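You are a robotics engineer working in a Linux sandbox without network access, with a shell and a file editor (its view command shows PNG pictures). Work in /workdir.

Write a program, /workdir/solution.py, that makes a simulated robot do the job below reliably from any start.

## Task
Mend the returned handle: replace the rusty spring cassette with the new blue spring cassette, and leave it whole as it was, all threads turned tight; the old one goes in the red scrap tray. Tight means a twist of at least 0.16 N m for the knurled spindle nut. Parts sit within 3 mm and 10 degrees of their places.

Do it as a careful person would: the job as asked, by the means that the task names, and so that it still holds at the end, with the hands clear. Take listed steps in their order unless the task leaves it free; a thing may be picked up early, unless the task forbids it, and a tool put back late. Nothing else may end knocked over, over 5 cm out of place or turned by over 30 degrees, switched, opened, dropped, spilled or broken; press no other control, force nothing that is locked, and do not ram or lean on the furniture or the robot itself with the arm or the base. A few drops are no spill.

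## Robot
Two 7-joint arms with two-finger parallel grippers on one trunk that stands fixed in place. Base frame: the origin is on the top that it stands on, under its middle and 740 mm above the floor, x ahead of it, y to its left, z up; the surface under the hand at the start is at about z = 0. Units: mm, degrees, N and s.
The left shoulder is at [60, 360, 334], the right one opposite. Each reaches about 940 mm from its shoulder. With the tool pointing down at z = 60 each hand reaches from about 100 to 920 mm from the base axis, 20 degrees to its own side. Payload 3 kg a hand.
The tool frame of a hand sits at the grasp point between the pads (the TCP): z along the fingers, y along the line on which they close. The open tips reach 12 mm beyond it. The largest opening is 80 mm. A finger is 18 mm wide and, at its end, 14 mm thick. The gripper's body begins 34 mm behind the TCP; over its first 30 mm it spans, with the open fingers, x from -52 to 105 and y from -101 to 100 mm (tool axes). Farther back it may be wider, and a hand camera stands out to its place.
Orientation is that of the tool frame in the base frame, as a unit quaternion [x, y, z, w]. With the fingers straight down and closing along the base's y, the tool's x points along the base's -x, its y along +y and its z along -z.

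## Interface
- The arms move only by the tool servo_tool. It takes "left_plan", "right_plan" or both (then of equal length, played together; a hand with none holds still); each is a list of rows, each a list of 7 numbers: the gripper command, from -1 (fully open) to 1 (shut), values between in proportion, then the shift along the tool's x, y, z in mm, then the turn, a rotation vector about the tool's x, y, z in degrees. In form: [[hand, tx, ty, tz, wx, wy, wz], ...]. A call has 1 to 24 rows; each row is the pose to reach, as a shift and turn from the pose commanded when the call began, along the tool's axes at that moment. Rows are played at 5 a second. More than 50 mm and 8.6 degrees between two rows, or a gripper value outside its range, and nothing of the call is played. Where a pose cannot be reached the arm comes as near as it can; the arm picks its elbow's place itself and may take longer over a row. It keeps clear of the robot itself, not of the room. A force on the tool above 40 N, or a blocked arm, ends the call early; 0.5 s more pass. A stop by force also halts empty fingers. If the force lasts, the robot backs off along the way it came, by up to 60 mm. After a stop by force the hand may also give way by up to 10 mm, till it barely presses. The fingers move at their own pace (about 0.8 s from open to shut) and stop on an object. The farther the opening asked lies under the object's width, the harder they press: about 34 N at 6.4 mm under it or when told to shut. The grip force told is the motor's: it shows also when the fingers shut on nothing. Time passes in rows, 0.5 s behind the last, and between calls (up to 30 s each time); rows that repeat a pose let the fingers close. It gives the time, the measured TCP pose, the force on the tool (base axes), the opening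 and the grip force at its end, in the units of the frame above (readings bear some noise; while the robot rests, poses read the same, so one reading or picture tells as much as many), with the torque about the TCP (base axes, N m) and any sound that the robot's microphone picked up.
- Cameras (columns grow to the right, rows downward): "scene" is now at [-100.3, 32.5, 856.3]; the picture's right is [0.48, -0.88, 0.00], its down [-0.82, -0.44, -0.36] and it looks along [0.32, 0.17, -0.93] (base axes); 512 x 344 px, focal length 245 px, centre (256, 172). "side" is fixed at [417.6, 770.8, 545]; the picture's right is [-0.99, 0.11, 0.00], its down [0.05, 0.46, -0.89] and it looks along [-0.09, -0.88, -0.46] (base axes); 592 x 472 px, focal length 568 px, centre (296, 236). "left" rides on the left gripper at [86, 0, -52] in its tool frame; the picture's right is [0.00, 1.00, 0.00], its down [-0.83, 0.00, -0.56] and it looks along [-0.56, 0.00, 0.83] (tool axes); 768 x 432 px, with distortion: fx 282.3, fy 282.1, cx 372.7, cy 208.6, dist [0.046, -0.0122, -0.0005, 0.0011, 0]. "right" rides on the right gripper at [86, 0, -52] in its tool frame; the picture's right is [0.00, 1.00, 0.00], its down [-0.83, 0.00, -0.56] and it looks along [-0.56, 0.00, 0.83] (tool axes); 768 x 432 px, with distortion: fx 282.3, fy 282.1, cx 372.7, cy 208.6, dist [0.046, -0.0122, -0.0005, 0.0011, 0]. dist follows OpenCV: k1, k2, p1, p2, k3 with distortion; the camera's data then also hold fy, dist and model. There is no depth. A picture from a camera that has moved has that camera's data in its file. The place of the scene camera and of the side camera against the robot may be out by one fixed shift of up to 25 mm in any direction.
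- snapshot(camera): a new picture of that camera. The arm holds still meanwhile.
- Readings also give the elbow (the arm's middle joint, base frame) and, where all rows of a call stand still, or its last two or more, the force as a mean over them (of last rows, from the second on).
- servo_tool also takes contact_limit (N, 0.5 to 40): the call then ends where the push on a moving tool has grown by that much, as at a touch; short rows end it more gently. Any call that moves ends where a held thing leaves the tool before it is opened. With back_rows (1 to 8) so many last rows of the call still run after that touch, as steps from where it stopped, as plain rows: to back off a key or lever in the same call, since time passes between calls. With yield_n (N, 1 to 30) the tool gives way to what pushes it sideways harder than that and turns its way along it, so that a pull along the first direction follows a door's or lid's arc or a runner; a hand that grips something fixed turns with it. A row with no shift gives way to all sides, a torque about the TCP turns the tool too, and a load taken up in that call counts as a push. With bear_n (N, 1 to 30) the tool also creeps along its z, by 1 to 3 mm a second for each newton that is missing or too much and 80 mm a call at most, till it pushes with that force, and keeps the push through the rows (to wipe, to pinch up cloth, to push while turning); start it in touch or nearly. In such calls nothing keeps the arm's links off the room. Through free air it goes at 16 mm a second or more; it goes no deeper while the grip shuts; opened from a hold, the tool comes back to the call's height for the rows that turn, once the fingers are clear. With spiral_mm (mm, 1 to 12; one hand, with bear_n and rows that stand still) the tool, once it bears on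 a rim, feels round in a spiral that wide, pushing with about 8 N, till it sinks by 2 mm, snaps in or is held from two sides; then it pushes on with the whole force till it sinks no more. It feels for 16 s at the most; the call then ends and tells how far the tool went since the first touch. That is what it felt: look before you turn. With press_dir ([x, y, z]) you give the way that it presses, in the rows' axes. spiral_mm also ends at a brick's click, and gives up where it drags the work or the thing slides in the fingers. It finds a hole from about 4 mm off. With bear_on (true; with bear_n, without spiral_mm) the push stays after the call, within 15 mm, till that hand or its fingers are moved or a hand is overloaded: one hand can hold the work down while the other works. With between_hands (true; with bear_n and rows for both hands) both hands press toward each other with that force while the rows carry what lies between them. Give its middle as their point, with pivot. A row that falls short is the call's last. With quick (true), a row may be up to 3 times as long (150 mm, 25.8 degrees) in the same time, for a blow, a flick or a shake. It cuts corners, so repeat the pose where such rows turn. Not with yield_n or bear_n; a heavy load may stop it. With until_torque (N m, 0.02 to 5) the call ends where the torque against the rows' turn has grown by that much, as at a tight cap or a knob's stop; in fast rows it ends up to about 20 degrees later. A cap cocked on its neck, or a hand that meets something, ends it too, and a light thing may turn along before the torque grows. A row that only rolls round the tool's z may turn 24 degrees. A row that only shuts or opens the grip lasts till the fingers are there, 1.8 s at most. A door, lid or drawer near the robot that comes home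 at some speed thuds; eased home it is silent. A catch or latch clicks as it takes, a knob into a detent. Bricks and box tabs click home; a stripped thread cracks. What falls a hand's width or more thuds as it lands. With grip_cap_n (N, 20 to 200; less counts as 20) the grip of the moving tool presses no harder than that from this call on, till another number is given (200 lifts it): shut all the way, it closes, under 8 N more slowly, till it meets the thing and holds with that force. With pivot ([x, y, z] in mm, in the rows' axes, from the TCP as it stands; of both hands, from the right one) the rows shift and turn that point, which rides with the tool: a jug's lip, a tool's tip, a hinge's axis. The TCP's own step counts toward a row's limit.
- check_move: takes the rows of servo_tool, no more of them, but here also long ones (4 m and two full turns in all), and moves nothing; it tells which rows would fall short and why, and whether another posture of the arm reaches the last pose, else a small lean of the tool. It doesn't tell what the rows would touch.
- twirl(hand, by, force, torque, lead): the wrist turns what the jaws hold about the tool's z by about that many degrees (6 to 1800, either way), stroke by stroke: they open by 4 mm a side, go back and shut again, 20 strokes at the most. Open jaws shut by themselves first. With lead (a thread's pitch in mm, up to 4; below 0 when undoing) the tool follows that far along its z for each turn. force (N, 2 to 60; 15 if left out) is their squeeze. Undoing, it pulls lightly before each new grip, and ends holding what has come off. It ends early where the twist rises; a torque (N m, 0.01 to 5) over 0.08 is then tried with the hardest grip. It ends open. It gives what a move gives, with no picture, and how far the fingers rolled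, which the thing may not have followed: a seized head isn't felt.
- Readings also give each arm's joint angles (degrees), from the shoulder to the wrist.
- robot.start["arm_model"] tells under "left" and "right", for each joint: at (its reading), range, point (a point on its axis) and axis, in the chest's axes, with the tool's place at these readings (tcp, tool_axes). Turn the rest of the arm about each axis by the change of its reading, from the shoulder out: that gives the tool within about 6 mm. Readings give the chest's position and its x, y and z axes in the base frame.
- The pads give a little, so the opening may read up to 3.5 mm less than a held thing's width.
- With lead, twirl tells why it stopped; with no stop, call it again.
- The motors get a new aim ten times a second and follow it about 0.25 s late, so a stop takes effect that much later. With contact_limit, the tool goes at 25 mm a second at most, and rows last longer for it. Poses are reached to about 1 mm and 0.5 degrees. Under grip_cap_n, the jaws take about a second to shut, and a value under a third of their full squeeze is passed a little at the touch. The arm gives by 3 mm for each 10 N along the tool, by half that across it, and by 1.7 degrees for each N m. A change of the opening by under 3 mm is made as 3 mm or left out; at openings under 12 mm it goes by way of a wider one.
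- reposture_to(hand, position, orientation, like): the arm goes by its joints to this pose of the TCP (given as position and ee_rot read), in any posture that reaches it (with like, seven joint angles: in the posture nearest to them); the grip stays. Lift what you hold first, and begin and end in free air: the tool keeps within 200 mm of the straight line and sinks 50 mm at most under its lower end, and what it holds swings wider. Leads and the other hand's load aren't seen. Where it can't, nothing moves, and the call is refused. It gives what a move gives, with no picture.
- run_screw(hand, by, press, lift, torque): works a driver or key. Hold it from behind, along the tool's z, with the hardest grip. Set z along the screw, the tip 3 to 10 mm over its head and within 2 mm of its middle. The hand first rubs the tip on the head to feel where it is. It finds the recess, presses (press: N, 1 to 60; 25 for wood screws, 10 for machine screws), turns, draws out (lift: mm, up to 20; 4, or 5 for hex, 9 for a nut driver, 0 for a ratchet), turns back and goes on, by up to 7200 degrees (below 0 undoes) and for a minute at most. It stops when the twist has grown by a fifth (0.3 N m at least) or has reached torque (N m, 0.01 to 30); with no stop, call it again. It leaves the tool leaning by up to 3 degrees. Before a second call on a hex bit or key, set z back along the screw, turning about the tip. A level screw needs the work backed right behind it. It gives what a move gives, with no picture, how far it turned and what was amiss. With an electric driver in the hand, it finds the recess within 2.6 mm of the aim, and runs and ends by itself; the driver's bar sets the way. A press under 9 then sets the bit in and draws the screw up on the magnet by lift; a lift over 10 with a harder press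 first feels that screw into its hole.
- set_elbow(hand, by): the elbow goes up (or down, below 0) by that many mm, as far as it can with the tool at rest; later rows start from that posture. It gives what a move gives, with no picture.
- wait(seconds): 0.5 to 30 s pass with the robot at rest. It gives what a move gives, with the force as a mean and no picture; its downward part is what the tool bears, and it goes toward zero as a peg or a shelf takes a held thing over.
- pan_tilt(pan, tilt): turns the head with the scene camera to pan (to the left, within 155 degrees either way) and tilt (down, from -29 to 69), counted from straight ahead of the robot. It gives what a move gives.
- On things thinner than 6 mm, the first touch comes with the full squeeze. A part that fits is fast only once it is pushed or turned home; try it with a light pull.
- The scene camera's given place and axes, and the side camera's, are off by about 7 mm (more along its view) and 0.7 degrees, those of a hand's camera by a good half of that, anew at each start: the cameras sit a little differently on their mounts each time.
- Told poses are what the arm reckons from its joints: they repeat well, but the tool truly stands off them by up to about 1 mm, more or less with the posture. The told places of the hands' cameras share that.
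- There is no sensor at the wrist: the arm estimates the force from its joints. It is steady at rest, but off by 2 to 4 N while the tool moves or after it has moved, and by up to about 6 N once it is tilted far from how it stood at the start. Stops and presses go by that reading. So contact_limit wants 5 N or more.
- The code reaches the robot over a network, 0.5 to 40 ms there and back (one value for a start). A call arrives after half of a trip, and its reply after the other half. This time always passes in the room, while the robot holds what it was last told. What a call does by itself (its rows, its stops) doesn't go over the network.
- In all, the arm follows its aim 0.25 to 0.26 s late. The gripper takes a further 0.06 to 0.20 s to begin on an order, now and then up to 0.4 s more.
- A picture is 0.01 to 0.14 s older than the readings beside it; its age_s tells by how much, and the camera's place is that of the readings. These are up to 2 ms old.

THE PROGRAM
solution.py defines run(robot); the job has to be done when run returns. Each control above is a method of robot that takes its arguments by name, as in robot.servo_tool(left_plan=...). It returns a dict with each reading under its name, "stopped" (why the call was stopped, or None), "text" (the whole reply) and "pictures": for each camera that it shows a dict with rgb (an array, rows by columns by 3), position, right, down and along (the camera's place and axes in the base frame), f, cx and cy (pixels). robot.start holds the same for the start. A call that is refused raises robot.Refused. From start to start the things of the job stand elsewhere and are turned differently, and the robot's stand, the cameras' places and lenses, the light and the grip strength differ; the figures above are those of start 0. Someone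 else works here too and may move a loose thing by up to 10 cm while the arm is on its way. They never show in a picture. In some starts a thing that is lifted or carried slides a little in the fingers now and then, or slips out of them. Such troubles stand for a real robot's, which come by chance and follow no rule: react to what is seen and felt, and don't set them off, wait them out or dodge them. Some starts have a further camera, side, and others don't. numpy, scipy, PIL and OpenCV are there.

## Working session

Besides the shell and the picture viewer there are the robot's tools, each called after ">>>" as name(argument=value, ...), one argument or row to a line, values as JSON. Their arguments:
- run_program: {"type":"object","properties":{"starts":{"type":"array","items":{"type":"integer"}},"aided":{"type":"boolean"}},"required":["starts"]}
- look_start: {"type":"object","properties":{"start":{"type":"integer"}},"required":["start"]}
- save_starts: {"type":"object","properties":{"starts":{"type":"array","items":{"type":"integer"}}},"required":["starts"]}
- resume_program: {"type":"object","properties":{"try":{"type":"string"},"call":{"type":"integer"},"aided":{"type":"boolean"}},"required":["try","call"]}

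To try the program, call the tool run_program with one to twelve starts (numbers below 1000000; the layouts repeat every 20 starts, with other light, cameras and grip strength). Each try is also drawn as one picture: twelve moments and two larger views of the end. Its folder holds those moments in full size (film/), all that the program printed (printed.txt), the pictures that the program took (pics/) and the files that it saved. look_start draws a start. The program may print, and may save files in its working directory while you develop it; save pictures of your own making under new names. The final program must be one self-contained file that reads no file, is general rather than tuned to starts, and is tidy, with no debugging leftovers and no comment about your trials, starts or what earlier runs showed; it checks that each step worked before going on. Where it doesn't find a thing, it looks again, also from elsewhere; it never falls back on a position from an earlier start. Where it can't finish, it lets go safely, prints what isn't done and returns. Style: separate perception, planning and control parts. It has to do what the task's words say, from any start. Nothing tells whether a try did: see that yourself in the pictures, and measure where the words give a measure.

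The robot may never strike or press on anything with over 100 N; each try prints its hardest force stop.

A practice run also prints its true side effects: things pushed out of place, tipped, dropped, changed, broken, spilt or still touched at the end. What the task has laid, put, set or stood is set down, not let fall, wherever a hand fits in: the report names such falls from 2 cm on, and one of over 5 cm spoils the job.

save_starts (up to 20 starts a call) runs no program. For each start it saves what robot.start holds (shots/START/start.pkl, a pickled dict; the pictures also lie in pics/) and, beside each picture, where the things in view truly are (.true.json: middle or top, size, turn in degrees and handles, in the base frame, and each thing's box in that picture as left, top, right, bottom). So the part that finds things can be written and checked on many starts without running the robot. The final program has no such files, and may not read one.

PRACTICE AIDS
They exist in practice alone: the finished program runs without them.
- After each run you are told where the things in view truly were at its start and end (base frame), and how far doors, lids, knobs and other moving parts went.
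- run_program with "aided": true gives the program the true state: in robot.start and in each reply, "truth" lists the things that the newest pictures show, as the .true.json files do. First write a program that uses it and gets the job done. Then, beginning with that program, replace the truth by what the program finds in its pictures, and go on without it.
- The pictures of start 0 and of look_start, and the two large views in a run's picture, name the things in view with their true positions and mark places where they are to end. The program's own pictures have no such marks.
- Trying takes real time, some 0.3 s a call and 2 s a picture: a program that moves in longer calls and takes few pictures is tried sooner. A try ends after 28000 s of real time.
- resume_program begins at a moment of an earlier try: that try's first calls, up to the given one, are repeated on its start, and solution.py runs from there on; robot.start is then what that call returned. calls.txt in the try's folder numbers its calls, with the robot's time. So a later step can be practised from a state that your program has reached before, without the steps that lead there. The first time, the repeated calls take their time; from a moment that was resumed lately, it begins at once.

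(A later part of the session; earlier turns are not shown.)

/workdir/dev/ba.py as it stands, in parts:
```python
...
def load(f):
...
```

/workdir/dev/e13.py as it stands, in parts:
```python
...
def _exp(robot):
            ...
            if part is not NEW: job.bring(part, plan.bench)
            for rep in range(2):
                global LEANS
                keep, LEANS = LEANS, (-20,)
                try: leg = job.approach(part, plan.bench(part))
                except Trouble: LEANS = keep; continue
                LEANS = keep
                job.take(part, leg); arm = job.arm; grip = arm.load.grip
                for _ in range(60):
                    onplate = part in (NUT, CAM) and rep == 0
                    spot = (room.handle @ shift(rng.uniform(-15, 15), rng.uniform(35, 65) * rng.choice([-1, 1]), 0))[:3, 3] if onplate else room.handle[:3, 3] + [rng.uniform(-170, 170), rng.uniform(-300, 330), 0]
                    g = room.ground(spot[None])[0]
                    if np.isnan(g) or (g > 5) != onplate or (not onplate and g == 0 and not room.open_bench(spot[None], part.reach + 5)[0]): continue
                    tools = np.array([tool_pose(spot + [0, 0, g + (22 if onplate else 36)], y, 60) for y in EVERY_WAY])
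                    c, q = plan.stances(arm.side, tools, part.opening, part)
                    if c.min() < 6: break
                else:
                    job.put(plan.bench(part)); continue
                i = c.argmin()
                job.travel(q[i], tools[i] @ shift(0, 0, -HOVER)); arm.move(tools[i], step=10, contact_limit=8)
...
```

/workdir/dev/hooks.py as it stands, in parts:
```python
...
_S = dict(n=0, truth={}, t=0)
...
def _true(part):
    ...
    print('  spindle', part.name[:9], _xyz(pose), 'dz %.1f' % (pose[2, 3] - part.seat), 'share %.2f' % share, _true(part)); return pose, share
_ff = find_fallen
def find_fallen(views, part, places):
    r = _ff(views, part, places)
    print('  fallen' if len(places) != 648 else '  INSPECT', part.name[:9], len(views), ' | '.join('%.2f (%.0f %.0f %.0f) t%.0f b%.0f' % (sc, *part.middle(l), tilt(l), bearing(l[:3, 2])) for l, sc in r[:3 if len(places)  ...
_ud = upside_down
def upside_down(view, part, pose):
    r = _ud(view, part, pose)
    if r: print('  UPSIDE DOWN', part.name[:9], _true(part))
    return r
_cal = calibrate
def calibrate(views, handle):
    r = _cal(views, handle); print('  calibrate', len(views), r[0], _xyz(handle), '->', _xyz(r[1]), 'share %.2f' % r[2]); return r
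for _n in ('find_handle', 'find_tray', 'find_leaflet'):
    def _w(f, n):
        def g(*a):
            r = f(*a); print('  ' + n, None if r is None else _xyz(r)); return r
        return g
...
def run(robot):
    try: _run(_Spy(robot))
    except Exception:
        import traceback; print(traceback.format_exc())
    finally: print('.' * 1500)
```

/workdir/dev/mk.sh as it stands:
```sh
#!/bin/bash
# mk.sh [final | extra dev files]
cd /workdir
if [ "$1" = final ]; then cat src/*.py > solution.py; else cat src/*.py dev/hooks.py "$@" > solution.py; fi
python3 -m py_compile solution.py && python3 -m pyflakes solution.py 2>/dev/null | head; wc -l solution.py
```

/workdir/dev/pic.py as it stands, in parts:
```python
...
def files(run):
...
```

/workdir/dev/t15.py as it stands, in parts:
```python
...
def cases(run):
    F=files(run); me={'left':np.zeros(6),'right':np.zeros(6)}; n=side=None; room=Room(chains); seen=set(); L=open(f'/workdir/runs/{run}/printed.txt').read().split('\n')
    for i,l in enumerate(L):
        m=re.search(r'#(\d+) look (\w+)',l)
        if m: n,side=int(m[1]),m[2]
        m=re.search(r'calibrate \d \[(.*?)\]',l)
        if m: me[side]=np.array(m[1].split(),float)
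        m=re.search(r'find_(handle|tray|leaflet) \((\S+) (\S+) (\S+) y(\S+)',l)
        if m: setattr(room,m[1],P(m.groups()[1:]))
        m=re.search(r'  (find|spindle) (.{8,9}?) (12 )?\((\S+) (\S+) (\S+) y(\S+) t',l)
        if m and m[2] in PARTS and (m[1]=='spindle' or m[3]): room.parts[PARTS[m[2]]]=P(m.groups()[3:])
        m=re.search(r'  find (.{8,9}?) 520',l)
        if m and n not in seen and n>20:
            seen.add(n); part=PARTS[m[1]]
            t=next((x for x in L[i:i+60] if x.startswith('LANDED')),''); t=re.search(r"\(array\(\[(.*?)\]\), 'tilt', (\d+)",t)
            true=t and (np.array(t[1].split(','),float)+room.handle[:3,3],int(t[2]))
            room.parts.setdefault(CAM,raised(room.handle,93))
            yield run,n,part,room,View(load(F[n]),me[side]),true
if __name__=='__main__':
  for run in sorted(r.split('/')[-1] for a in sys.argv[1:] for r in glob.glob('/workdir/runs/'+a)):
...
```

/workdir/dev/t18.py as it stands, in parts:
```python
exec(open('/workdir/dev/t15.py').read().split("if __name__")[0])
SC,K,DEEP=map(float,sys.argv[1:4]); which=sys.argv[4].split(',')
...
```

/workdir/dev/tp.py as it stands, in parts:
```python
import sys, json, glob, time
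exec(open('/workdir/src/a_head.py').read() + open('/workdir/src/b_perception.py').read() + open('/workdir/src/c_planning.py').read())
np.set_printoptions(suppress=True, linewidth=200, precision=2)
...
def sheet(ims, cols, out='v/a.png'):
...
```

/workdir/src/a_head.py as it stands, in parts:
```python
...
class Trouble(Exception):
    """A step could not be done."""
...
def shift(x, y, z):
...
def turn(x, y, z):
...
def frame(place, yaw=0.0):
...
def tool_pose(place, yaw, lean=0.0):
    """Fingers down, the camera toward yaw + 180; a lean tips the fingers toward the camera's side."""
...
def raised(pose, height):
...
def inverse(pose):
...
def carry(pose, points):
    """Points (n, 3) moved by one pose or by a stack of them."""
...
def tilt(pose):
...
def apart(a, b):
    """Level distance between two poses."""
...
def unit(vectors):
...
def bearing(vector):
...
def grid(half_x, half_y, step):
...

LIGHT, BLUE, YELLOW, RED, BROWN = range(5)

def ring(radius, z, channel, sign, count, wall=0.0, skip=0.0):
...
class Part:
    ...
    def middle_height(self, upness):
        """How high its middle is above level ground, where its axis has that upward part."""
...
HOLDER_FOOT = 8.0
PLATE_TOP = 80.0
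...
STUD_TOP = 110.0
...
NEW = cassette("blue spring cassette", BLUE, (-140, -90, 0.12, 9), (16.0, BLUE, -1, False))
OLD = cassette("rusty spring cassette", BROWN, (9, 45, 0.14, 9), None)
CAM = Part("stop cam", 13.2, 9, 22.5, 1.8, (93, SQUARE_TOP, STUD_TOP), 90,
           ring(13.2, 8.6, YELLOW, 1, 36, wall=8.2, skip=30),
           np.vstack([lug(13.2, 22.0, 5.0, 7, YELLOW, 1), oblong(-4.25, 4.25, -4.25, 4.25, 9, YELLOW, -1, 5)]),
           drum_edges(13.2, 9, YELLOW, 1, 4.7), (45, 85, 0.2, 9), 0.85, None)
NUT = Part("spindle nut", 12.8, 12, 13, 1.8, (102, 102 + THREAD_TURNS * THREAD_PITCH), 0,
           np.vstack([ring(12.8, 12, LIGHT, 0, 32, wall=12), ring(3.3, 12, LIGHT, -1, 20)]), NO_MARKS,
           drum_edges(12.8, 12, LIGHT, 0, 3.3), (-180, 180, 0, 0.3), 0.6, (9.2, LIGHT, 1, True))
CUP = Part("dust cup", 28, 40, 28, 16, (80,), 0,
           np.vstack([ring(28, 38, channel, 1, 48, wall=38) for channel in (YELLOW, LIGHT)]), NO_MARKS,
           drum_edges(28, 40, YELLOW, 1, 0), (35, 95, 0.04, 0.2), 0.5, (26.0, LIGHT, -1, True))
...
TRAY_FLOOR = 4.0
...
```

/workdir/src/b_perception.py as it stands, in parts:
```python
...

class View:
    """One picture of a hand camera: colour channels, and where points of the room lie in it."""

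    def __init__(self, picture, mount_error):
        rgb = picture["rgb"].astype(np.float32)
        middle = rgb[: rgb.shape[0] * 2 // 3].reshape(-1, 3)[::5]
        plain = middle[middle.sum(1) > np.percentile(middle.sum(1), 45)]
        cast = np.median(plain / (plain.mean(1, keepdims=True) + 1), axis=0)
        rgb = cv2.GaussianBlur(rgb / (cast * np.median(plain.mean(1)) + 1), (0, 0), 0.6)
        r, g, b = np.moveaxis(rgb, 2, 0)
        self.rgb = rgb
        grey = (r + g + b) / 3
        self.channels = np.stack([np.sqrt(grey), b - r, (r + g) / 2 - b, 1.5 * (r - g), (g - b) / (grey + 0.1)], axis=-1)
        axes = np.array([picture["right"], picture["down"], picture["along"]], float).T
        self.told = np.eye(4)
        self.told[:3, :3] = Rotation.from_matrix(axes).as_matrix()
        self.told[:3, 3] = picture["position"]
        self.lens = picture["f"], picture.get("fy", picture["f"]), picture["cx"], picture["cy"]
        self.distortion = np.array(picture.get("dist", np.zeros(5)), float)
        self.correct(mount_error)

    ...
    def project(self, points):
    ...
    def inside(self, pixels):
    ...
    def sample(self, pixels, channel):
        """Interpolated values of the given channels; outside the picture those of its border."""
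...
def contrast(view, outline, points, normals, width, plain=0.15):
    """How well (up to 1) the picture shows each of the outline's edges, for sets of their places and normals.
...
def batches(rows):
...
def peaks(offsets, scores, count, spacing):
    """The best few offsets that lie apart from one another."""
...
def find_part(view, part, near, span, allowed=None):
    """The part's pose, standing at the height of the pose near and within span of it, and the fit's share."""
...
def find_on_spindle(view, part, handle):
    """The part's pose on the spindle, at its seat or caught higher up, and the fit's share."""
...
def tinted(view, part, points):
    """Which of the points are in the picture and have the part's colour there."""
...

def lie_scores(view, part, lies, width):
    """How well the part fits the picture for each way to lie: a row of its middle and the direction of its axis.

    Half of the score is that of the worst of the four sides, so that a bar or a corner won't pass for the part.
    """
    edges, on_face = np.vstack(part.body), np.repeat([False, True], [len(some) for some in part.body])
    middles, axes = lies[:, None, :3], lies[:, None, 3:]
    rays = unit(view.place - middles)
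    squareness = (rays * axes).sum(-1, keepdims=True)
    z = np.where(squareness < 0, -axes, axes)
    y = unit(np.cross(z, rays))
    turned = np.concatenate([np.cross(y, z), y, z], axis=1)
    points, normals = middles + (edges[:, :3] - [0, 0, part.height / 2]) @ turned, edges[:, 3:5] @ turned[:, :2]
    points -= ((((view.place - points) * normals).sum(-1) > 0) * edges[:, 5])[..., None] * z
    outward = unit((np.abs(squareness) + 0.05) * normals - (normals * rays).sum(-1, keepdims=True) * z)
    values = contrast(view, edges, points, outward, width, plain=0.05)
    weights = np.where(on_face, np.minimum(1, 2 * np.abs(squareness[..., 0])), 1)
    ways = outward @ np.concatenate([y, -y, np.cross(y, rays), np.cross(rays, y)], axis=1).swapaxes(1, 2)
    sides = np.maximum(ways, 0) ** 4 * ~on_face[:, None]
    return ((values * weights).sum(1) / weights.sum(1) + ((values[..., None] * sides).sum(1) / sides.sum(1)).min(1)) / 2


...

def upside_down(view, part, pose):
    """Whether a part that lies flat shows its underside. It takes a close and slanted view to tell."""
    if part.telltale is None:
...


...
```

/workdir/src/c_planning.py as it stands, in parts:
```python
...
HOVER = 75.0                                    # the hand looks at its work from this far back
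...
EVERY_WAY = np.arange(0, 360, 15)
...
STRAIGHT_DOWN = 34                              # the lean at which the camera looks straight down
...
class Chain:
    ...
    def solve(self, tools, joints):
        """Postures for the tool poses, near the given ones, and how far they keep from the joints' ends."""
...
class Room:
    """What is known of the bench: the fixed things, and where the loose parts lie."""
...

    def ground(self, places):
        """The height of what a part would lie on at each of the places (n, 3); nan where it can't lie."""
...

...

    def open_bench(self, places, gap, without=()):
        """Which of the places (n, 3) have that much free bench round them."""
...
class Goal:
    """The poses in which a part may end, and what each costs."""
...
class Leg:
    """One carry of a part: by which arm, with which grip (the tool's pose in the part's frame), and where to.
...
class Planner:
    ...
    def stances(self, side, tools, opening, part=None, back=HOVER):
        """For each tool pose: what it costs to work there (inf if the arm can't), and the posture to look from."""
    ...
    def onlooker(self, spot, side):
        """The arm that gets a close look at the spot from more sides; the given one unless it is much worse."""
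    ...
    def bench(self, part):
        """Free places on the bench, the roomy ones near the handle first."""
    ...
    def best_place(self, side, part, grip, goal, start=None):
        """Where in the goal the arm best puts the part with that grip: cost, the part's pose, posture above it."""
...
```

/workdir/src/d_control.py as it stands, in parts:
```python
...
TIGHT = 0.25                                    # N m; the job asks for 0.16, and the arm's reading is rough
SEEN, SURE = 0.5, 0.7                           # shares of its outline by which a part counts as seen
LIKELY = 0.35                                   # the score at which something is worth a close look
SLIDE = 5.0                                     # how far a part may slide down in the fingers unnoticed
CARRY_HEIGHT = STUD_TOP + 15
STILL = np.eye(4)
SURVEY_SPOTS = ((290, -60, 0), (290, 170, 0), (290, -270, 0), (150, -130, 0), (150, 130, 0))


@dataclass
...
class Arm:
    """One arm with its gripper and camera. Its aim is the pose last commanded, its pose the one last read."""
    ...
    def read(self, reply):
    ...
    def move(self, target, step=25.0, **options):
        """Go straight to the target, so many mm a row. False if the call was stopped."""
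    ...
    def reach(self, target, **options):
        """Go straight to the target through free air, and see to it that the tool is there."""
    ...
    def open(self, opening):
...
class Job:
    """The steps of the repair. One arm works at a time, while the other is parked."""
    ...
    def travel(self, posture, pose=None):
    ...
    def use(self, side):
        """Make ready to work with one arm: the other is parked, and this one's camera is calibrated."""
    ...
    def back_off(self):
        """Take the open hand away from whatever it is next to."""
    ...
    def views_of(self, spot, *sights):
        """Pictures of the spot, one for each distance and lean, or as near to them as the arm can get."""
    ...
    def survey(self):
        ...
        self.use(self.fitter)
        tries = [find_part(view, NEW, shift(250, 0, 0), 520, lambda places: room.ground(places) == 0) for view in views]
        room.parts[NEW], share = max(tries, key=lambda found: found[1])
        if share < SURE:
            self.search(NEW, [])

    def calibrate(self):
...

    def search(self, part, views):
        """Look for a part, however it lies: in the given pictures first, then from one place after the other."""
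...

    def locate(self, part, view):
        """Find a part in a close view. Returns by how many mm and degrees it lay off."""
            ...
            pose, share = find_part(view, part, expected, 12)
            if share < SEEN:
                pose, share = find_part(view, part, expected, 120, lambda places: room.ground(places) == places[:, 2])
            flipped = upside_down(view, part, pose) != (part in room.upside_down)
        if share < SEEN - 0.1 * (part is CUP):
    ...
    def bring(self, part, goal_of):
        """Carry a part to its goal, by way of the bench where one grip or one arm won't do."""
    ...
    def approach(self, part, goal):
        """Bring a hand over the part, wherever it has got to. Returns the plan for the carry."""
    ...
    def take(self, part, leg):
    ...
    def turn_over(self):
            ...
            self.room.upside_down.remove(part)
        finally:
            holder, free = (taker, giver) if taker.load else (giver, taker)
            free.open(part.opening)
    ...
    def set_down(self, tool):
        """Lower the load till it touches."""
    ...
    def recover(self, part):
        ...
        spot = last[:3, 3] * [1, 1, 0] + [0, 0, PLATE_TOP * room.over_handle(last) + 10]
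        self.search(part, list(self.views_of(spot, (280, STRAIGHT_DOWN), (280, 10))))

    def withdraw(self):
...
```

View /workdir/v/a.png

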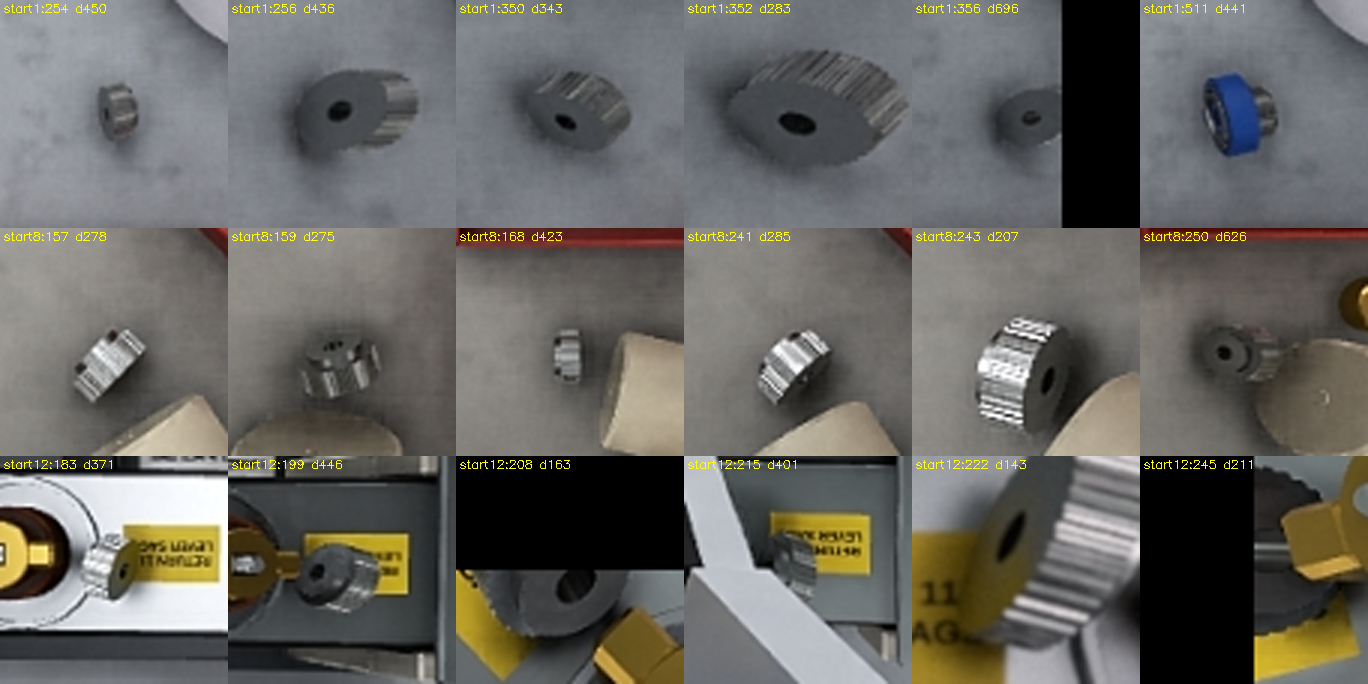

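```bash
cd /workdir; cat > dev/ed.py <<'E'
P, C, B, H = 'src/c_planning.py', 'src/d_control.py', 'src/b_perception.py', 'src/a_head.py'
def sub(path, old, new):
    s = open(path).read(); assert s.count(old) == 1, (path, old, s.count(old)); open(path, 'w').write(s.replace(old, new))
def between(path, start, end, new):
    s = open(path).read(); assert s.count(start) == 1, (start, s.count(start)); a = s.index(start); b = s.index(end, a); open(path, 'w').write(s[:a] + new + s[b:])
E
python - <<'E'
exec(open('dev/ed.py').read())
between(B, 'def lie_scores(view, part, lies, width):', 'def upside_down(', '''def knurl_scores(view, part, middles, turned):
    """How plainly (up to 1) the side of each lie is ribbed along its axis."""
    ribs = np.array([(np.cos(angle), np.sin(angle), z) for angle in np.linspace(-0.8, 0.8, 6) for z in (-0.2, 0.2)])
    points = middles + ribs * [part.radius, part.radius, part.height] @ turned
    pixels = view.project(points)
    u, v = np.moveaxis(unit(view.project(points + turned[:, 2:]) - pixels), -1, 0)
    fits = (v * v - u * u) * view.sample(pixels, STRIPES) - 2 * u * v * view.sample(pixels, STRIPES + 1)
    thirds = (fits * view.inside(pixels)).reshape(len(fits), 3, -1).mean(2)
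    return (thirds.mean(1) + thirds.min(1)) / 2


def lie_scores(view, part, lies, width):
    """How well the part fits the picture for each way to lie: a row of its middle and the direction of its axis.

    Half of the score is that of the worst of the four sides, so that a bar or a corner won't pass for the part.
    The nut mirrors what is round it, so for it the bore and the knurl count instead.
    """
    edges, on_face = np.vstack(part.body), np.repeat([False, True], [len(some) for some in part.body])
    middles, axes = lies[:, None, :3], lies[:, None, 3:]
    rays = unit(view.place - middles)
    squareness = (rays * axes).sum(-1, keepdims=True)
    z = np.where(squareness < 0, -axes, axes)
    y = unit(np.cross(z, rays))
    turned = np.concatenate([np.cross(y, z), y, z], axis=1)
    points, normals = middles + (edges[:, :3] - [0, 0, part.height / 2]) @ turned, edges[:, 3:5] @ turned[:, :2]
    points -= ((((view.place - points) * normals).sum(-1) > 0) * edges[:, 5])[..., None] * z
    outward = unit((np.abs(squareness) + 0.05) * normals - (normals * rays).sum(-1, keepdims=True) * z)
    values = contrast(view, edges, points, outward, width, plain=0.05)
    face = np.minimum(1, 2 * np.abs(squareness[:, 0, 0]))
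    if part is NUT:
        flank = 1.5 * (1 - squareness[:, 0, 0] ** 2)
        bore, knurl = values[:, edges[:, 7] < 0].mean(1), knurl_scores(view, part, middles, turned)
        return (1.5 * values[:, ~on_face].mean(1) + face * bore + flank * knurl) / (1.5 + face + flank)
    weights = np.where(on_face, face[:, None], 1)
    ways = outward @ np.concatenate([y, -y, np.cross(y, rays), np.cross(rays, y)], axis=1).swapaxes(1, 2)
    sides = np.maximum(ways, 0) ** 4 * ~on_face[:, None]
    return ((values * weights).sum(1) / weights.sum(1) + ((values[..., None] * sides).sum(1) / sides.sum(1)).min(1)) / 2


def mean_lie_scores(views, part, lies, width):
    return np.concatenate([np.mean([lie_scores(view, part, batch, width) for view in views], axis=0)
                           for batch in batches(lies)])


def refine_lie(views, part, lies, floor):
    """Vary the best of the ways to lie ever more finely. Returns the pose that fits best, and its score.

    No lie sinks into the floor, and one that rests on it, flat or on the rim, is preferred to one that leans.
    """
    chance = np.random.default_rng(0)
    spread = np.array([0.4, 0.4, 0.4 if len(views) > 1 else 0.1, 0.05, 0.05, 0.05])
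    for width in (3.0, 2.5, 2.0, 1.6, 1.3, 1.0, 0.8, 0.8):
        resting = lies.copy()
        resting[:, 3:] *= np.where(np.abs(lies[:, 5:]) > 0.7, [0, 0, 1], [1, 1, 0])
        resting[:, 2] = 0
        kept = []
        for family in (resting, lies):
            family[:, 3:] = unit(family[:, 3:])
            family[:, 2] = np.maximum(family[:, 2], floor(family[:, :3]) + part.middle_height(family[:, 5]))
            scores = mean_lie_scores(views, part, family, width)
            kept.append((family[np.argsort(-scores)[:20]], scores.max()))
        best = np.vstack([family for family, _ in kept])
        lies = np.vstack([best, np.repeat(best, 15, axis=0) + chance.normal(size=(15 * len(best), 6)) * width * spread])
    (lie, *_), score = kept[int(kept[1][1] > kept[0][1] + 0.08)]
    axis = lie[3:] * (-1 if lie[5] < 0 else 1)
    slope = np.degrees(np.arctan2(np.hypot(*axis[:2]), axis[2]))
    return frame(lie[:3], bearing(axis)) @ turn(0, slope, 0) @ shift(0, 0, -part.height / 2), score


def find_fallen(views, part, places, floor):
    """How the part may lie, flat, leaning or on its side, at any of the places: a few poses with their scores."""
    places = places[np.mean([tinted(view, part, places + [0, 0, part.middle_height(0.9)]) for view in views], 0) >= 0.5]
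    if not len(places):
        return []
    axes = [(turn(0, 0, yaw) @ turn(0, slope, 0))[:3, 2]
            for slope, yaws in ((0, [0]), (45, range(0, 360, 45)), (90, range(0, 180, 30))) for yaw in yaws]
    lies = np.vstack([np.c_[places + [0, 0, part.middle_height(axis[2])], np.tile(axis, (len(places), 1))]
                      for axis in axes])
    middles = peaks(lies[:, :3], mean_lie_scores(views, part, lies, 3.0), 5, 15)
    found = [refine_lie(views, part, lies[np.linalg.norm(lies[:, :3] - middle, axis=1) < 10], floor) for middle in middles]
    return sorted(found, key=lambda pose_and_score: -pose_and_score[1])


''')
sub(B, '''        self.channels = np.stack([np.sqrt(grey), b - r, (r + g) / 2 - b, 1.5 * (r - g), (g - b) / (grey + 0.1)], axis=-1)
''', '''        self.channels = np.stack([np.sqrt(grey), b - r, (r + g) / 2 - b, 1.5 * (r - g), (g - b) / (grey + 0.1),
                                  *stripes(np.sqrt(grey))], axis=-1)
''')
sub(B, '''class View:
''', '''def stripes(light):
    """Where the picture has fine stripes: the cosine and sine of twice the direction across them, or else zero."""
    down, right = np.gradient(light - cv2.GaussianBlur(light, (0, 0), 1.2))
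    cosine, sine, whole = (cv2.GaussianBlur(product, (0, 0), 1.5) for product in (
        right * right - down * down, 2 * right * down, right * right + down * down + 5e-5))
    return cosine / whole, sine / whole


class View:
''')
sub(H, "LIGHT, BLUE, YELLOW, RED, BROWN = range(5)", "LIGHT, BLUE, YELLOW, RED, BROWN, STRIPES = range(6)")
between(P, '    def ground(self, places):', '    def open_bench(self', '''    def floor(self, places):
        """The height of the bench, the tray, the holder or the handle's plate at each of the places (n, 3)."""
        heights = np.zeros(len(places))
        for pose, half, height in ((self.tray, (50, 70), TRAY_FLOOR), (self.handle, (55, 150), HOLDER_FOOT),
                                   (self.handle, (33, 120), PLATE_TOP)):
            heights[(np.abs(carry(inverse(pose), places)[:, :2]) < half).all(1)] = height
        return heights

    def floor_for(self, part):
        """The same with the other parts on it. The cup is hollow and goes over them."""
        def floor(places):
            heights = self.floor(places)
            for other, pose in self.parts.items() if part is not CUP else ():
                on_it = np.linalg.norm(places[:, :2] - pose[:2, 3], axis=1) < other.radius
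                heights = np.maximum(heights, on_it * (pose[2, 3] + other.height))
            return heights

        return floor

    def resting_places(self, part, spot, span, step):
        """The places round the spot where a fallen part may rest, and those on top of the stud."""
        places = grid(span, span, step) + spot
        places[:, 2] = self.floor_for(part)(places)
        on_stud = grid(16, 16, step) + raised(self.handle, STUD_TOP)[:3, 3]
        return np.vstack([places[(places[:, 2] > 0) | self.open_bench(places, 2)],
                          on_stud[np.abs(on_stud - spot)[:, :2].max(1) <= span]])

''')
between(C, '    def search(self, part, views):', '    def locate(self, part, view):', '''    def sweep(self, spot):
        """Close pictures of the whole bench, one at a time, those near the spot first."""
        for place in sorted(np.array(SWEEP_SPOTS), key=lambda place: np.linalg.norm(place - spot)):
            self.use(self.planner.onlooker(place, self.arm.side))
            yield from self.views_of(place, (280, STRAIGHT_DOWN))

    def search(self, part, spot):
        """Look for a part, however it lies: at the spot first, then all over the bench."""
        room, tried, best = self.room, [], (0.0, None, None)
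        room.parts.pop(part, None)
        room.fallen.discard(part)
        views = list(self.views_of(spot, (280, STRAIGHT_DOWN), (280, 10)))
        on_spindle = [find_on_spindle(view, part, room.handle) for view in views]
        if len(views) > 1 and min(share for _, share in on_spindle) > SEEN:
            room.parts[part] = on_spindle[-1][0]
            return
        for views in itertools.chain([views] if views else [], ([view] for view in self.sweep(spot))):
            found = find_fallen(views, part, room.resting_places(part, views[0].aim, 250, 5), room.floor_for(part))
            for middle in [part.middle(pose) for pose, score in found[:3] if score > 0.7 * part.plain]:
                if best[0] < part.plain and all(np.linalg.norm(middle - other) > 12 for other in tried):
                    tried.append(middle)
                    best = max(best, self.inspect(part, middle), key=lambda seen: seen[0])
            if best[0] >= part.plain:
                break
        if best[0] < 0.8 * part.plain:
            raise Trouble(f"the {part.name} is not to be seen")
        self.note(part, *best[1:])

    def inspect(self, part, middle):
        """Take a close look at what may be the part. Returns the score, its pose and the pictures."""
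        room = self.room
        self.use(self.planner.onlooker(middle, self.arm.side))
        views = list(self.views_of(middle, (200, STRAIGHT_DOWN), (200, 5), (200, 5)))
        places = room.resting_places(part, middle, 18, 3)
        found = find_fallen(views, part, np.vstack([places, places + [0, 0, 8]]), room.floor_for(part)) if views[1:] else []
        return (found[0][1], found[0][0], views) if found else (0.0, None, None)

    def note(self, part, pose, views):
        """Take down how a part lies that has been found: flat on something known, or else as fallen."""
        room, level, share = self.room, pose, 0.0
        if tilt(pose) < 15 and apart(pose, room.handle) < 4:
            level, share = find_on_spindle(views[-1], part, room.handle)
        elif tilt(pose) < 1 and abs(pose[2, 3] - room.floor(pose[None, :3, 3])[0]) < 1:
            level, share = find_part(views[0], part, pose, 3)
        if share > SEEN:
            room.parts[part] = level
        else:
            room.parts[part] = pose if tilt(pose) > 15 else frame(part.middle(pose) - [0, 0, part.height / 2])
            room.fallen.add(part)

''')
sub(C, '''        self.search(part, list(self.views_of(spot, (280, STRAIGHT_DOWN), (280, 10))))
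''', '''        self.search(part, spot)
''')
sub(C, '''lambda places: room.ground(places) == 0) for view in views]''', '''lambda places: room.open_bench(places, 2)) for view in views]''')
sub(C, '''        if share < SURE:
            self.search(NEW, [])
''', '''        if share < SEEN:
            self.search(NEW, room.parts[NEW][:3, 3])
''')
sub(C, "lambda places: room.ground(places) == places[:, 2])", "lambda places: room.floor(places) == places[:, 2])")
sub(C, '''SEEN, SURE = 0.5, 0.7                           # shares of its outline by which a part counts as seen
LIKELY = 0.35                                   # the score at which something is worth a close look
''', '''SEEN = 0.5                                      # the share of its outline by which a part counts as seen
''')
sub(C, '''(150, -130, 0), (150, 130, 0))
''', '''(150, -130, 0), (150, 130, 0))
SWEEP_SPOTS = [(130, y, 0) for y in (-170, 0, 170)] + [(340, y, 0) for y in (-500, -300, -100, 100, 300, 500)]
''')
between('dev/hooks.py', '_ff = find_fallen', '_ud = upside_down', '''_ff = find_fallen
_CASES = []
def find_fallen(views, part, places, floor):
    r = _ff(views, part, places, floor); close = len(places) < 1000; room = _S['job'].room
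    t = [t for n, t in _S['truth'].items() if part.name in n]
    _CASES.append(dict(part=part.name, close=close, views=[(v.n, v.me) for v in views], places=places.astype(np.float32) if close else None, true=t[0] if t else None,
                       handle=room.handle, tray=room.tray, leaflet=room.leaflet, parts={p.name: q for p, q in room.parts.items()}))
    print('  INSPECT' if close else '  fallen', part.name[:9], len(views), ' | '.join('%.2f (%.0f %.0f %.0f) t%.0f b%.0f' % (sc, *part.middle(l), tilt(l), bearing(l[:3, 2])) for l, sc in r[:2 if close else 3]), _true(part)); return r
_look = Arm.look
def _look2(self):
    v = _look(self); v.n, v.me = _S['n'], self.mount_error.copy(); return v
Arm.look = _look2
_init = Job.__init__
def _init2(self, robot): _init(self, robot); _S['job'] = self
Job.__init__ = _init2
''')
sub('dev/hooks.py', "    finally: print('.' * 1500)", "    finally:\n        import pickle; pickle.dump(_CASES, open('cases.pkl', 'wb')); print('.' * 1500)")
s = open('dev/e13.py').read().replace('g = room.ground(spot[None])[0]', 'g = room.floor(spot[None])[0]').replace("spot = (room.handle @ shift(rng.uniform(-15, 15), rng.uniform(35, 65)", "spot = (room.handle @ shift(rng.uniform(-15, 15), rng.uniform(35, 65)").replace('rng.uniform(-170, 170), rng.uniform(-300, 330)', 'rng.uniform(-160, 130), rng.uniform(-230, 230)')
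open('dev/e13.py', 'w').write(s)
E
cat > dev/t20.py <<'E'
exec(open('/workdir/dev/t15.py').read().split("if __name__")[0])
def setup(run):
    me={'left':np.zeros(6),'right':np.zeros(6)}; room=Room(chains); sides={}; 
    for l in open(f'/workdir/runs/{run}/printed.txt'):
        m=re.search(r'#(\d+) look (\w+)',l)
        if m: side=m[2]; sides[int(m[1])]=side
        m=re.search(r'calibrate \d \[(.*?)\].*-> \((\S+) (\S+) (\S+) y(\S+)',l)
        if m: me[side]=np.array(m[1].split(),float); room.handle=P(m.groups()[1:])
        m=re.search(r'find_(tray|leaflet) \((\S+) (\S+) (\S+) y(\S+)',l)
        if m: setattr(room,m[1],P(m.groups()[1:]))
    room.parts={OLD:raised(room.handle,80),CAM:raised(room.handle,93)}
    F=files(run); return room,lambda n: View(load(F[n]),me[sides[n]])
for run,true,sets in (('029_start12',(305,20,93),[(160,162),(160,),(162,),(185,187,189),(183,),(168,170,174),(204,206,208)]),('028_start8',(350,191,13),[(157,159),(157,),(159,),(168,),(241,243),(241,)]),('028_start1',(160,272,13),[(254,),(350,),(350,352)])):
    room,view=setup(run); true=np.array(true,float)
    for ns in sets:
        vs=[view(n) for n in ns]; t=time.time()
        f=find_fallen(vs,NUT,room.resting_places(NUT,vs[0].aim,250,5),room.floor_for(NUT))
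        g=find_fallen(vs,NUT,room.resting_places(NUT,true,9,3),room.floor_for(NUT))
        print(run,ns,' | '.join('%.2f %s%s t%.0f b%.0f'%(s,'*' if np.linalg.norm(NUT.middle(p)-true)<6 else '',str(NUT.middle(p).round().astype(int).tolist()).replace(' ',''),tilt(p),bearing(p[:3,2])) for p,s in g[:1]+f[:3]),'%.0fs'%(time.time()-t),flush=True)
E
python dev/t20.py
```

```text
029_start12 (160, 162) 0.49 [312,12,87] t5 b33 | 0.61 [260,-104,21] t90 b89 | 0.61 [260,-104,21] t90 b89 | 0.56 [472,131,13] t90 b101 9s
029_start12 (160,) 0.68 [309,13,89] t11 b16 | 0.71 [342,-8,22] t38 b113 | 0.71 [486,141,14] t49 b-133 | 0.68 [249,69,17] t11 b-52 4s
029_start12 (162,) 0.70 *[308,24,92] t30 b112 | 0.73 [491,133,14] t43 b-173 | 0.67 [260,-138,14] t0 b0 | 0.56 [281,10,86] t0 b0 3s
029_start12 (185, 187, 189) 0.42 *[306,20,93] t90 b71 | 0.49 [391,44,15] t66 b176 | 0.46 [381,31,13] t41 b138 | 0.42 [479,88,16] t48 b-130 11s
029_start12 (183,) 0.79 *[307,25,93] t23 b82 | 0.71 [283,12,89] t7 b-9 | 0.70 [341,-57,21] t90 b86 | 0.67 [342,-23,14] t0 b0 3s
029_start12 (168, 170, 174) 0.61 *[306,21,93] t90 b72 | 0.40 [393,13,12] t32 b165 | 0.32 [260,-116,21] t90 b-92 | 0.31 [385,66,13] t90 b27 10s
029_start12 (204, 206, 208) 0.42 *[306,20,93] t90 b73 | 0.38 [265,-144,19] t17 b75 | 0.37 [281,-32,93] t90 b-60 | 0.34 [261,61,14] t0 b0 11s
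028_start8 (157, 159) 0.49 [358,199,14] t8 b-171 | 0.47 [360,200,8] t11 b-170 | 0.40 [306,64,6] t0 b0 | 0.36 [254,51,20] t23 b36 9s
028_start8 (157,) 0.60 [351,198,6] t0 b0 | 0.65 [353,200,8] t7 b-160 | 0.57 [297,-5,21] t90 b88 | 0.56 [359,184,8] t8 b161 4s
028_start8 (159,) 0.57 [358,191,10] t22 b-111 | 0.60 [354,207,11] t27 b-102 | 0.60 *[351,187,13] t41 b-106 | 0.58 [358,191,11] t24 b-110 4s
028_start8 (168,) 0.69 [350,201,8] t9 b-152 | 0.80 [259,-54,107] t60 b74 | 0.69 [351,202,8] t8 b-142 | 0.66 [236,-59,102] t11 b-37 4s
028_start8 (241, 243) 0.59 *[350,195,10] t12 b113 | 0.62 *[350,196,11] t12 b113 | 0.50 [323,279,6] t0 b0 | 0.45 [295,54,14] t0 b0 7s
028_start8 (241,) 0.71 [351,197,9] t13 b112 | 0.68 [351,196,10] t18 b119 | 0.65 [296,53,22] t45 b86 | 0.53 [341,259,7] t5 b-119 4s
028_start1 (254,) 0.72 *[160,267,13] t29 b-50 | 0.73 [299,-10,122] t40 b91 | 0.72 [267,-12,93] t90 b84 | 0.70 [267,-77,94] t55 b93 4s
028_start1 (350,) 0.67 *[158,270,13] t90 b108 | 0.67 *[158,270,13] t90 b108 | 0.59 [-54,12,6] t0 b0 | 0.58 [-54,-3,6] t0 b0 4s
028_start1 (350, 352) 0.62 *[159,270,13] t90 b112 | 0.62 *[159,270,13] t90 b112 | 0.51 [-54,12,6] t0 b0 | 0.43 [123,-91,13] t37 b92 8s
```

```bash
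cd /workdir; cat > dev/t21.py <<'E'
exec(open('/workdir/dev/t20.py').read().split("for run,true,sets")[0])
ims=[]
for run,true,b,ns in (('029_start12',(306,20.5,93),72,(160,162,185,187,189)),('028_start8',(350,191,13),90,(157,159,168,241,243))):
    room,view=setup(run); true=np.array(true,float)
    for n in ns:
        v=view(n); lie=np.r_[true,np.cos(np.radians(b)),np.sin(np.radians(b)),0][None]
        k0=knurl_scores; K=[]
        def knurl_scores(*a): K.append(k0(*a)); return K[-1]
        s=lie_scores(v,NUT,lie,0.8); knurl_scores=k0
        print(run,n,'score %.2f knurl %.2f sq %.2f'%(s[0],K[0][0],unit(v.place-true)@lie[0,3:]))
        pose=frame(true,b)@turn(0,90,0)@shift(0,0,-6)
        pts=np.vstack([carry(pose,ring(12.8,z,0,0,16)[:,:3]) for z in (0,12)]); px=v.project(pts); c=px.mean(0).astype(int); h=30;k=4
        a=np.clip(255*(v.rgb/1.3)**.7,0,255).astype(np.uint8)[c[1]-h:c[1]+h,c[0]-h:c[0]+h]; a=cv2.resize(a,None,fx=k,fy=k,interpolation=cv2.INTER_CUBIC)
        for p in px: cv2.circle(a,tuple(((p-c+h+.5)*k-.5).round().astype(int).tolist()),1,(0,255,0),-1)
        S=v.channels[c[1]-h:c[1]+h,c[0]-h:c[0]+h,5:7]; hsv=np.dstack([(np.degrees(np.arctan2(S[...,1],S[...,0]))%360)/2,np.full(S.shape[:2],255),np.hypot(S[...,0],S[...,1])*255]).astype(np.uint8)
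        ims.append(np.vstack([a,cv2.resize(cv2.cvtColor(hsv,cv2.COLOR_HSV2RGB),None,fx=k,fy=k,interpolation=0)]))
sheet(ims,5)
E
python dev/t21.py
```

```text
029_start12 160 score 0.35 knurl 0.31 sq 0.03
029_start12 162 score 0.45 knurl 0.20 sq 0.31
029_start12 185 score 0.42 knurl 0.28 sq 0.03
029_start12 187 score 0.33 knurl 0.32 sq -0.12
029_start12 189 score 0.46 knurl 0.22 sq 0.49
028_start8 157 score 0.30 knurl 0.08 sq 0.01
028_start8 159 score 0.38 knurl 0.29 sq -0.40
028_start8 168 score 0.24 knurl 0.17 sq -0.05
028_start8 241 score 0.26 knurl 0.31 sq 0.20
028_start8 243 score 0.29 knurl 0.31 sq 0.35
```

View /workdir/v/a.png

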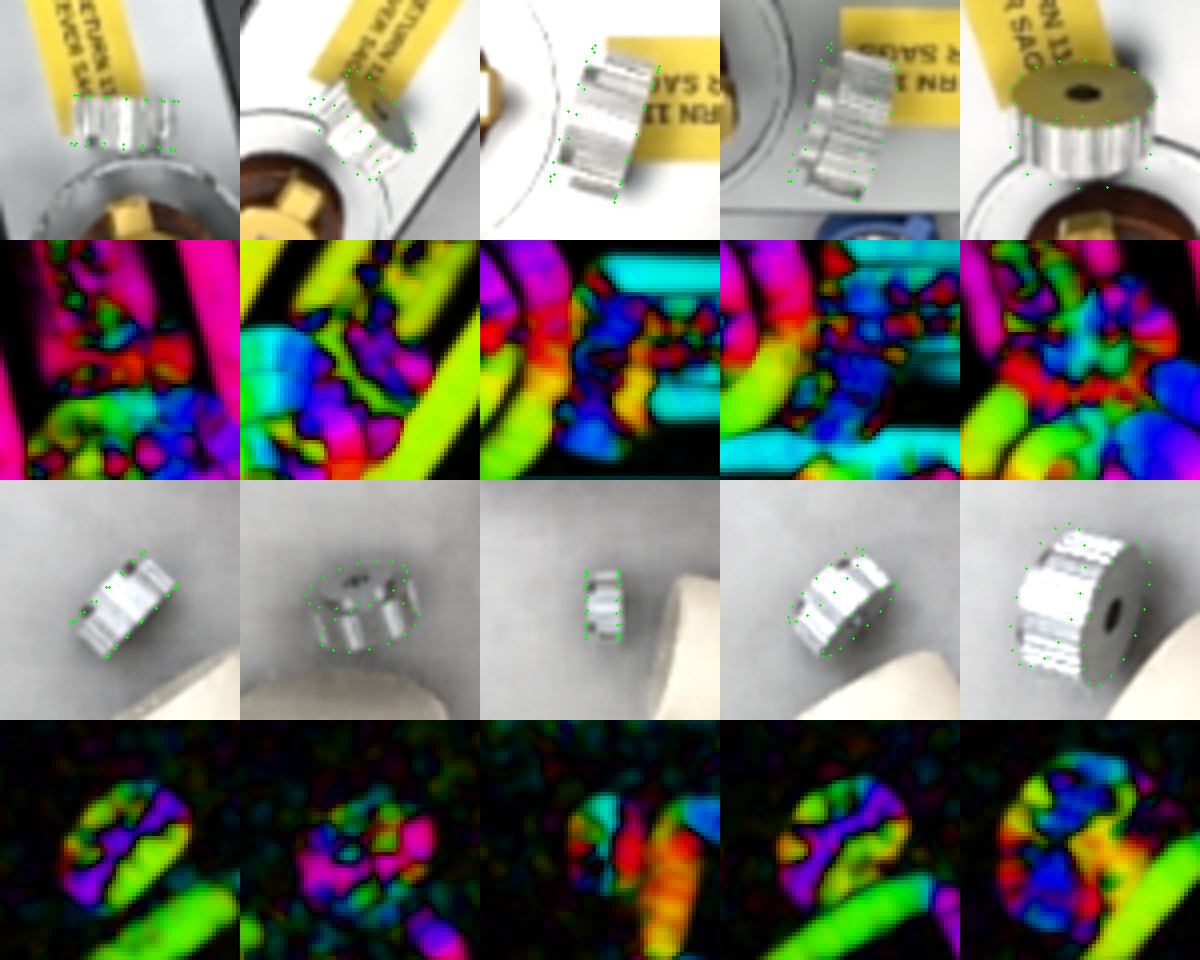

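```bash
cd /workdir; cat > dev/e15.py <<'E'

# ---- dev: collect views of the nut on its rim and flat ----
def _truth_pose(part):
    t = [t for n, t in _S['truth'].items() if part.name in n][0]
    c = np.array(t['centre'], float)
    return (frame(c, t['yaw'] + 90) @ turn(0, 90, 0) if 45 < t['tilt'] < 135 else frame(c)) @ shift(0, 0, -part.height / 2)
def _exp(robot):
    job = Job(robot); plan = job.planner; room = job.room; part = NUT
    job.survey(); rng = np.random.default_rng(int(abs(room.handle[:2, 3].sum()) * 1000))
    job.bring(CUP, plan.bench); job.bring(NUT, plan.bench)
    def record(spot):
        for close, sights in ((False, [(280, STRAIGHT_DOWN), (280, 10)]), (True, [(200, STRAIGHT_DOWN), (200, 5), (200, 5)])):
            views = list(job.views_of(spot + [*rng.uniform(-1, 1, 2) * (4 if close else 50), 0], *sights))
            t = [t for n, t in _S['truth'].items() if part.name in n]
            _CASES.append(dict(part=part.name, close=close, views=[(v.n, v.me) for v in views], true=t[0] if t else None,
                handle=room.handle, tray=room.tray, leaflet=room.leaflet, parts={p.name: q for p, q in room.parts.items() if p is not part}))
        print('CASE', _true(part)); return _truth_pose(part)
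    def spots(kind):
        for _ in range(300):
            if kind == 0: s = (room.handle @ shift(rng.uniform(-18, 18), rng.uniform(40, 68) * rng.choice([-1, 1]), 0))[:3, 3]
            elif kind == 1: s = (room.handle @ shift(rng.uniform(62, 100) * rng.choice([-1, 1]), rng.uniform(-130, 130), 0))[:3, 3]
            else: s = room.handle[:3, 3] + [rng.uniform(-170, 130), rng.uniform(-260, 260), 0]
            s[2] = room.floor(s[None])[0]
            if kind == 0 or room.open_bench(s[None], 15, [part])[0]: yield s
    def carry_to(leg, kind, rim):
        job.take(part, leg); arm = job.arm
        for s in spots(kind):
            held = (tool_pose((0, 0, 0), rng.uniform(0, 360), 0) @ inverse(arm.load.grip))
            held = raised(shift(*s - part.middle(held)) @ held, part.middle_height(held[2, 2]))
            c, place, posture = plan.best_place(arm.side, part, arm.load.grip, Goal(held[None], np.zeros(1)))
            if c < 8: break
        else: raise Trouble('no spot')
        tool = place @ arm.load.grip; above = raised(tool, 45)
        job.travel(room.chains[arm.side].solve(above[None], posture[None])[0][0], above); job.set_down(tool); arm.open(part.opening); arm.reach(arm.aim @ shift(0, 0, -HOVER))
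        room.parts[part] = record(part.middle(place)); room.fallen.add(part)
    def upright_leg():
        pose = room.parts[part]; arm = job.arm; rim = tilt(pose) > 45
        tools = np.array([tool_pose(part.middle(pose) + [0, 0, 0 if rim else 7], bearing(pose[:3, 2]) + y, 0) for y in ((0, 180, 90, 270) if rim else EVERY_WAY)])
        c, q = plan.stances(arm.side, tools, 44, part); i = c.argmin()
        if np.isinf(c[i]): raise Trouble('no grip')
        job.travel(q[i], tools[i] @ shift(0, 0, -HOVER))
        return Leg(arm.side, inverse(pose) @ tools[i], 0, 44, None, 0)
    try:
        for kind in (0, 2): carry_to(upright_leg(), kind, False)
        global LEANS
        LEANS = (-20,)
        leg = job.approach(part, plan.bench(part)); job.take(part, leg); arm = job.arm
        for s in spots(2):
            if not room.open_bench(s[None], 60, [part])[0]: continue
            tools = np.array([tool_pose(s + [0, 0, 33], y, 60) for y in EVERY_WAY]); c, q = plan.stances(arm.side, tools, part.opening, part)
            if c.min() < 8: break
        i = c.argmin(); job.travel(q[i], tools[i] @ shift(0, 0, -HOVER)); arm.move(tools[i], step=10, contact_limit=8); arm.open(part.opening); job.back_off()
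        room.parts[part] = record(s + [0, 0, 13]); room.fallen.add(part)
        for kind in (0, 2, 0, 2, 0, 1): carry_to(upright_leg(), kind, True)
    except Trouble as m: print('Stopped', m)
_run = _exp
E
dev/mk.sh dev/e15.py
```

```text
1931 solution.py
```

>>> run_program(
  starts=[5],
  aided=true,
)

```text
start 5: the program ran to its end; ended at 315 s after 84 calls; force stops 0; side effects: none; picture: runs/030_start5/film.png
truly, at the start (base frame, mm): blue spring cassette middle [192.0, -250.0, 7.0], turned -164.0 degrees; dust cup middle [250.0, 80.0, 100.0], turned -90.0 degrees; red scrap tray top [240.0, 360.0, 4.0], turned -90.0 degrees; returns carton middle [570.0, 510.0, 65.0], turned -88.0 degrees; handle leaflet middle [460.0, 124.0, 133.0], turned -90.0 degrees; foam block middle [820.0, 440.0, 130.0]; red scrap tray middle [240.0, 360.0, 13.0], turned -90.0 degrees
truly, at the end (base frame, mm): blue spring cassette middle [192.0, -250.0, 7.0], turned -164.0 degrees; stop cam middle [250.0, 84.0, 98.0], turned -90.0 degrees; knurled spindle nut middle [91.0, 28.0, 6.0], turned -32.0 degrees; dust cup middle [100.0, 160.0, 20.0], turned -30.0 degrees; rusty spring cassette middle [250.0, 77.0, 87.0], turned -90.0 degrees; red scrap tray top [240.0, 360.0, 4.0], turned -90.0 degrees; red scrap tray middle [240.0, 360.0, 13.0], turned -90.0 degrees; handle leaflet middle [460.0, 124.0, 133.0], turned -90.0 degrees; returns carton middle [570.0, 510.0, 65.0], turned -88.0 degrees
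147,-1,45,-12] f[2,0,2] op45.8/0  dq 2
   #74 look right 
   #75 297s r repos  (250.3 39.4 201.6 y-29.9 t5.1) q[54,-6,9,147,10,39,86] f[0,0,0] op45.8/0  dq 7
   #76 look right 
CASE TRUE [263.0, 33.0, 86.0] y-146.0 t0
   #77 300s r repos  (263.0 33.2 168.0 y105.1 t0.1) q[56,-1,7,148,1,33,-43] f[0,0,1] op45.8/0  dq 7
   #78 302s r servo1  (263.0 33.2 168.1 y105.1 t0.1) f[0,-1,1] op42.9/0  
   #79 303s r servo2  (263.3 33.2 133.5 y105.1 t0.2) f[0,0,0] op42.9/0  
   #80 305s r servo9 contac=10 (263.6 33.3 93.1 y105.1 t0.1) f[0,0,2] op42.9/0  
   #81 307s r servo3 grip_c=40 (263.6 33.2 93.0 y105.0 t0.1) f[0,1,2] op24.4/39  
   #82 309s r servo8  (262.9 32.6 137.8 y105.0 t0.1) f[0,1,0] op24.4/40  
   #83 312s r repos  (262.7 32.7 150.6 y105.0 t0.1) q[60,1,2,148,0,30,-42] f[0,-1,-2] op24.4/39  dq 0
   #84 314s r repos  (119.7 81.2 149.9 y-138.9 t0.2) q[46,2,36,148,-3,30,-137] f[0,0,1] op0.0/30 heard: thud | stopped the held thing left the tool dq 9
Stopped it has slipped out of the fingers
.........................................................................................................................................................................................................................................................................................................................................................................................................................................................................................................................................................................................................................................................................................................................................................................................................................................................................................................................................................................................................................................................................................................................................................................................................................................................................................................................................................................................................................................................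...................................................................................................
```

```bash
cd /workdir; python - <<'E'
s=open('dev/e15.py').read()
s=s.replace("""    def carry_to(leg, kind, rim):
""","""    def carry_to(*a):
        try: carry_to0(*a)
        except Mishap as m:
            print('MISHAP', m); job.arm.open(44); job.back_off(); s = job.arm.pose[:3, 3] * [1, 1, 0]
            list(job.views_of(s, (430, STRAIGHT_DOWN))); room.parts[part] = record(part.middle(_truth_pose(part))); room.fallen.add(part)
    def carry_to0(leg, kind, rim):
""")
s=s.replace("    job.bring(CUP, plan.bench); job.bring(NUT, plan.bench)\n","    job.bring(CUP, plan.bench); job.bring(NUT, plan.plate)\n")
s=s.replace("for _ in range(300):","for _ in range(60):")
open('dev/e15.py','w').write(s)
E
dev/mk.sh dev/e15.py
```

```text
1936 solution.py
```

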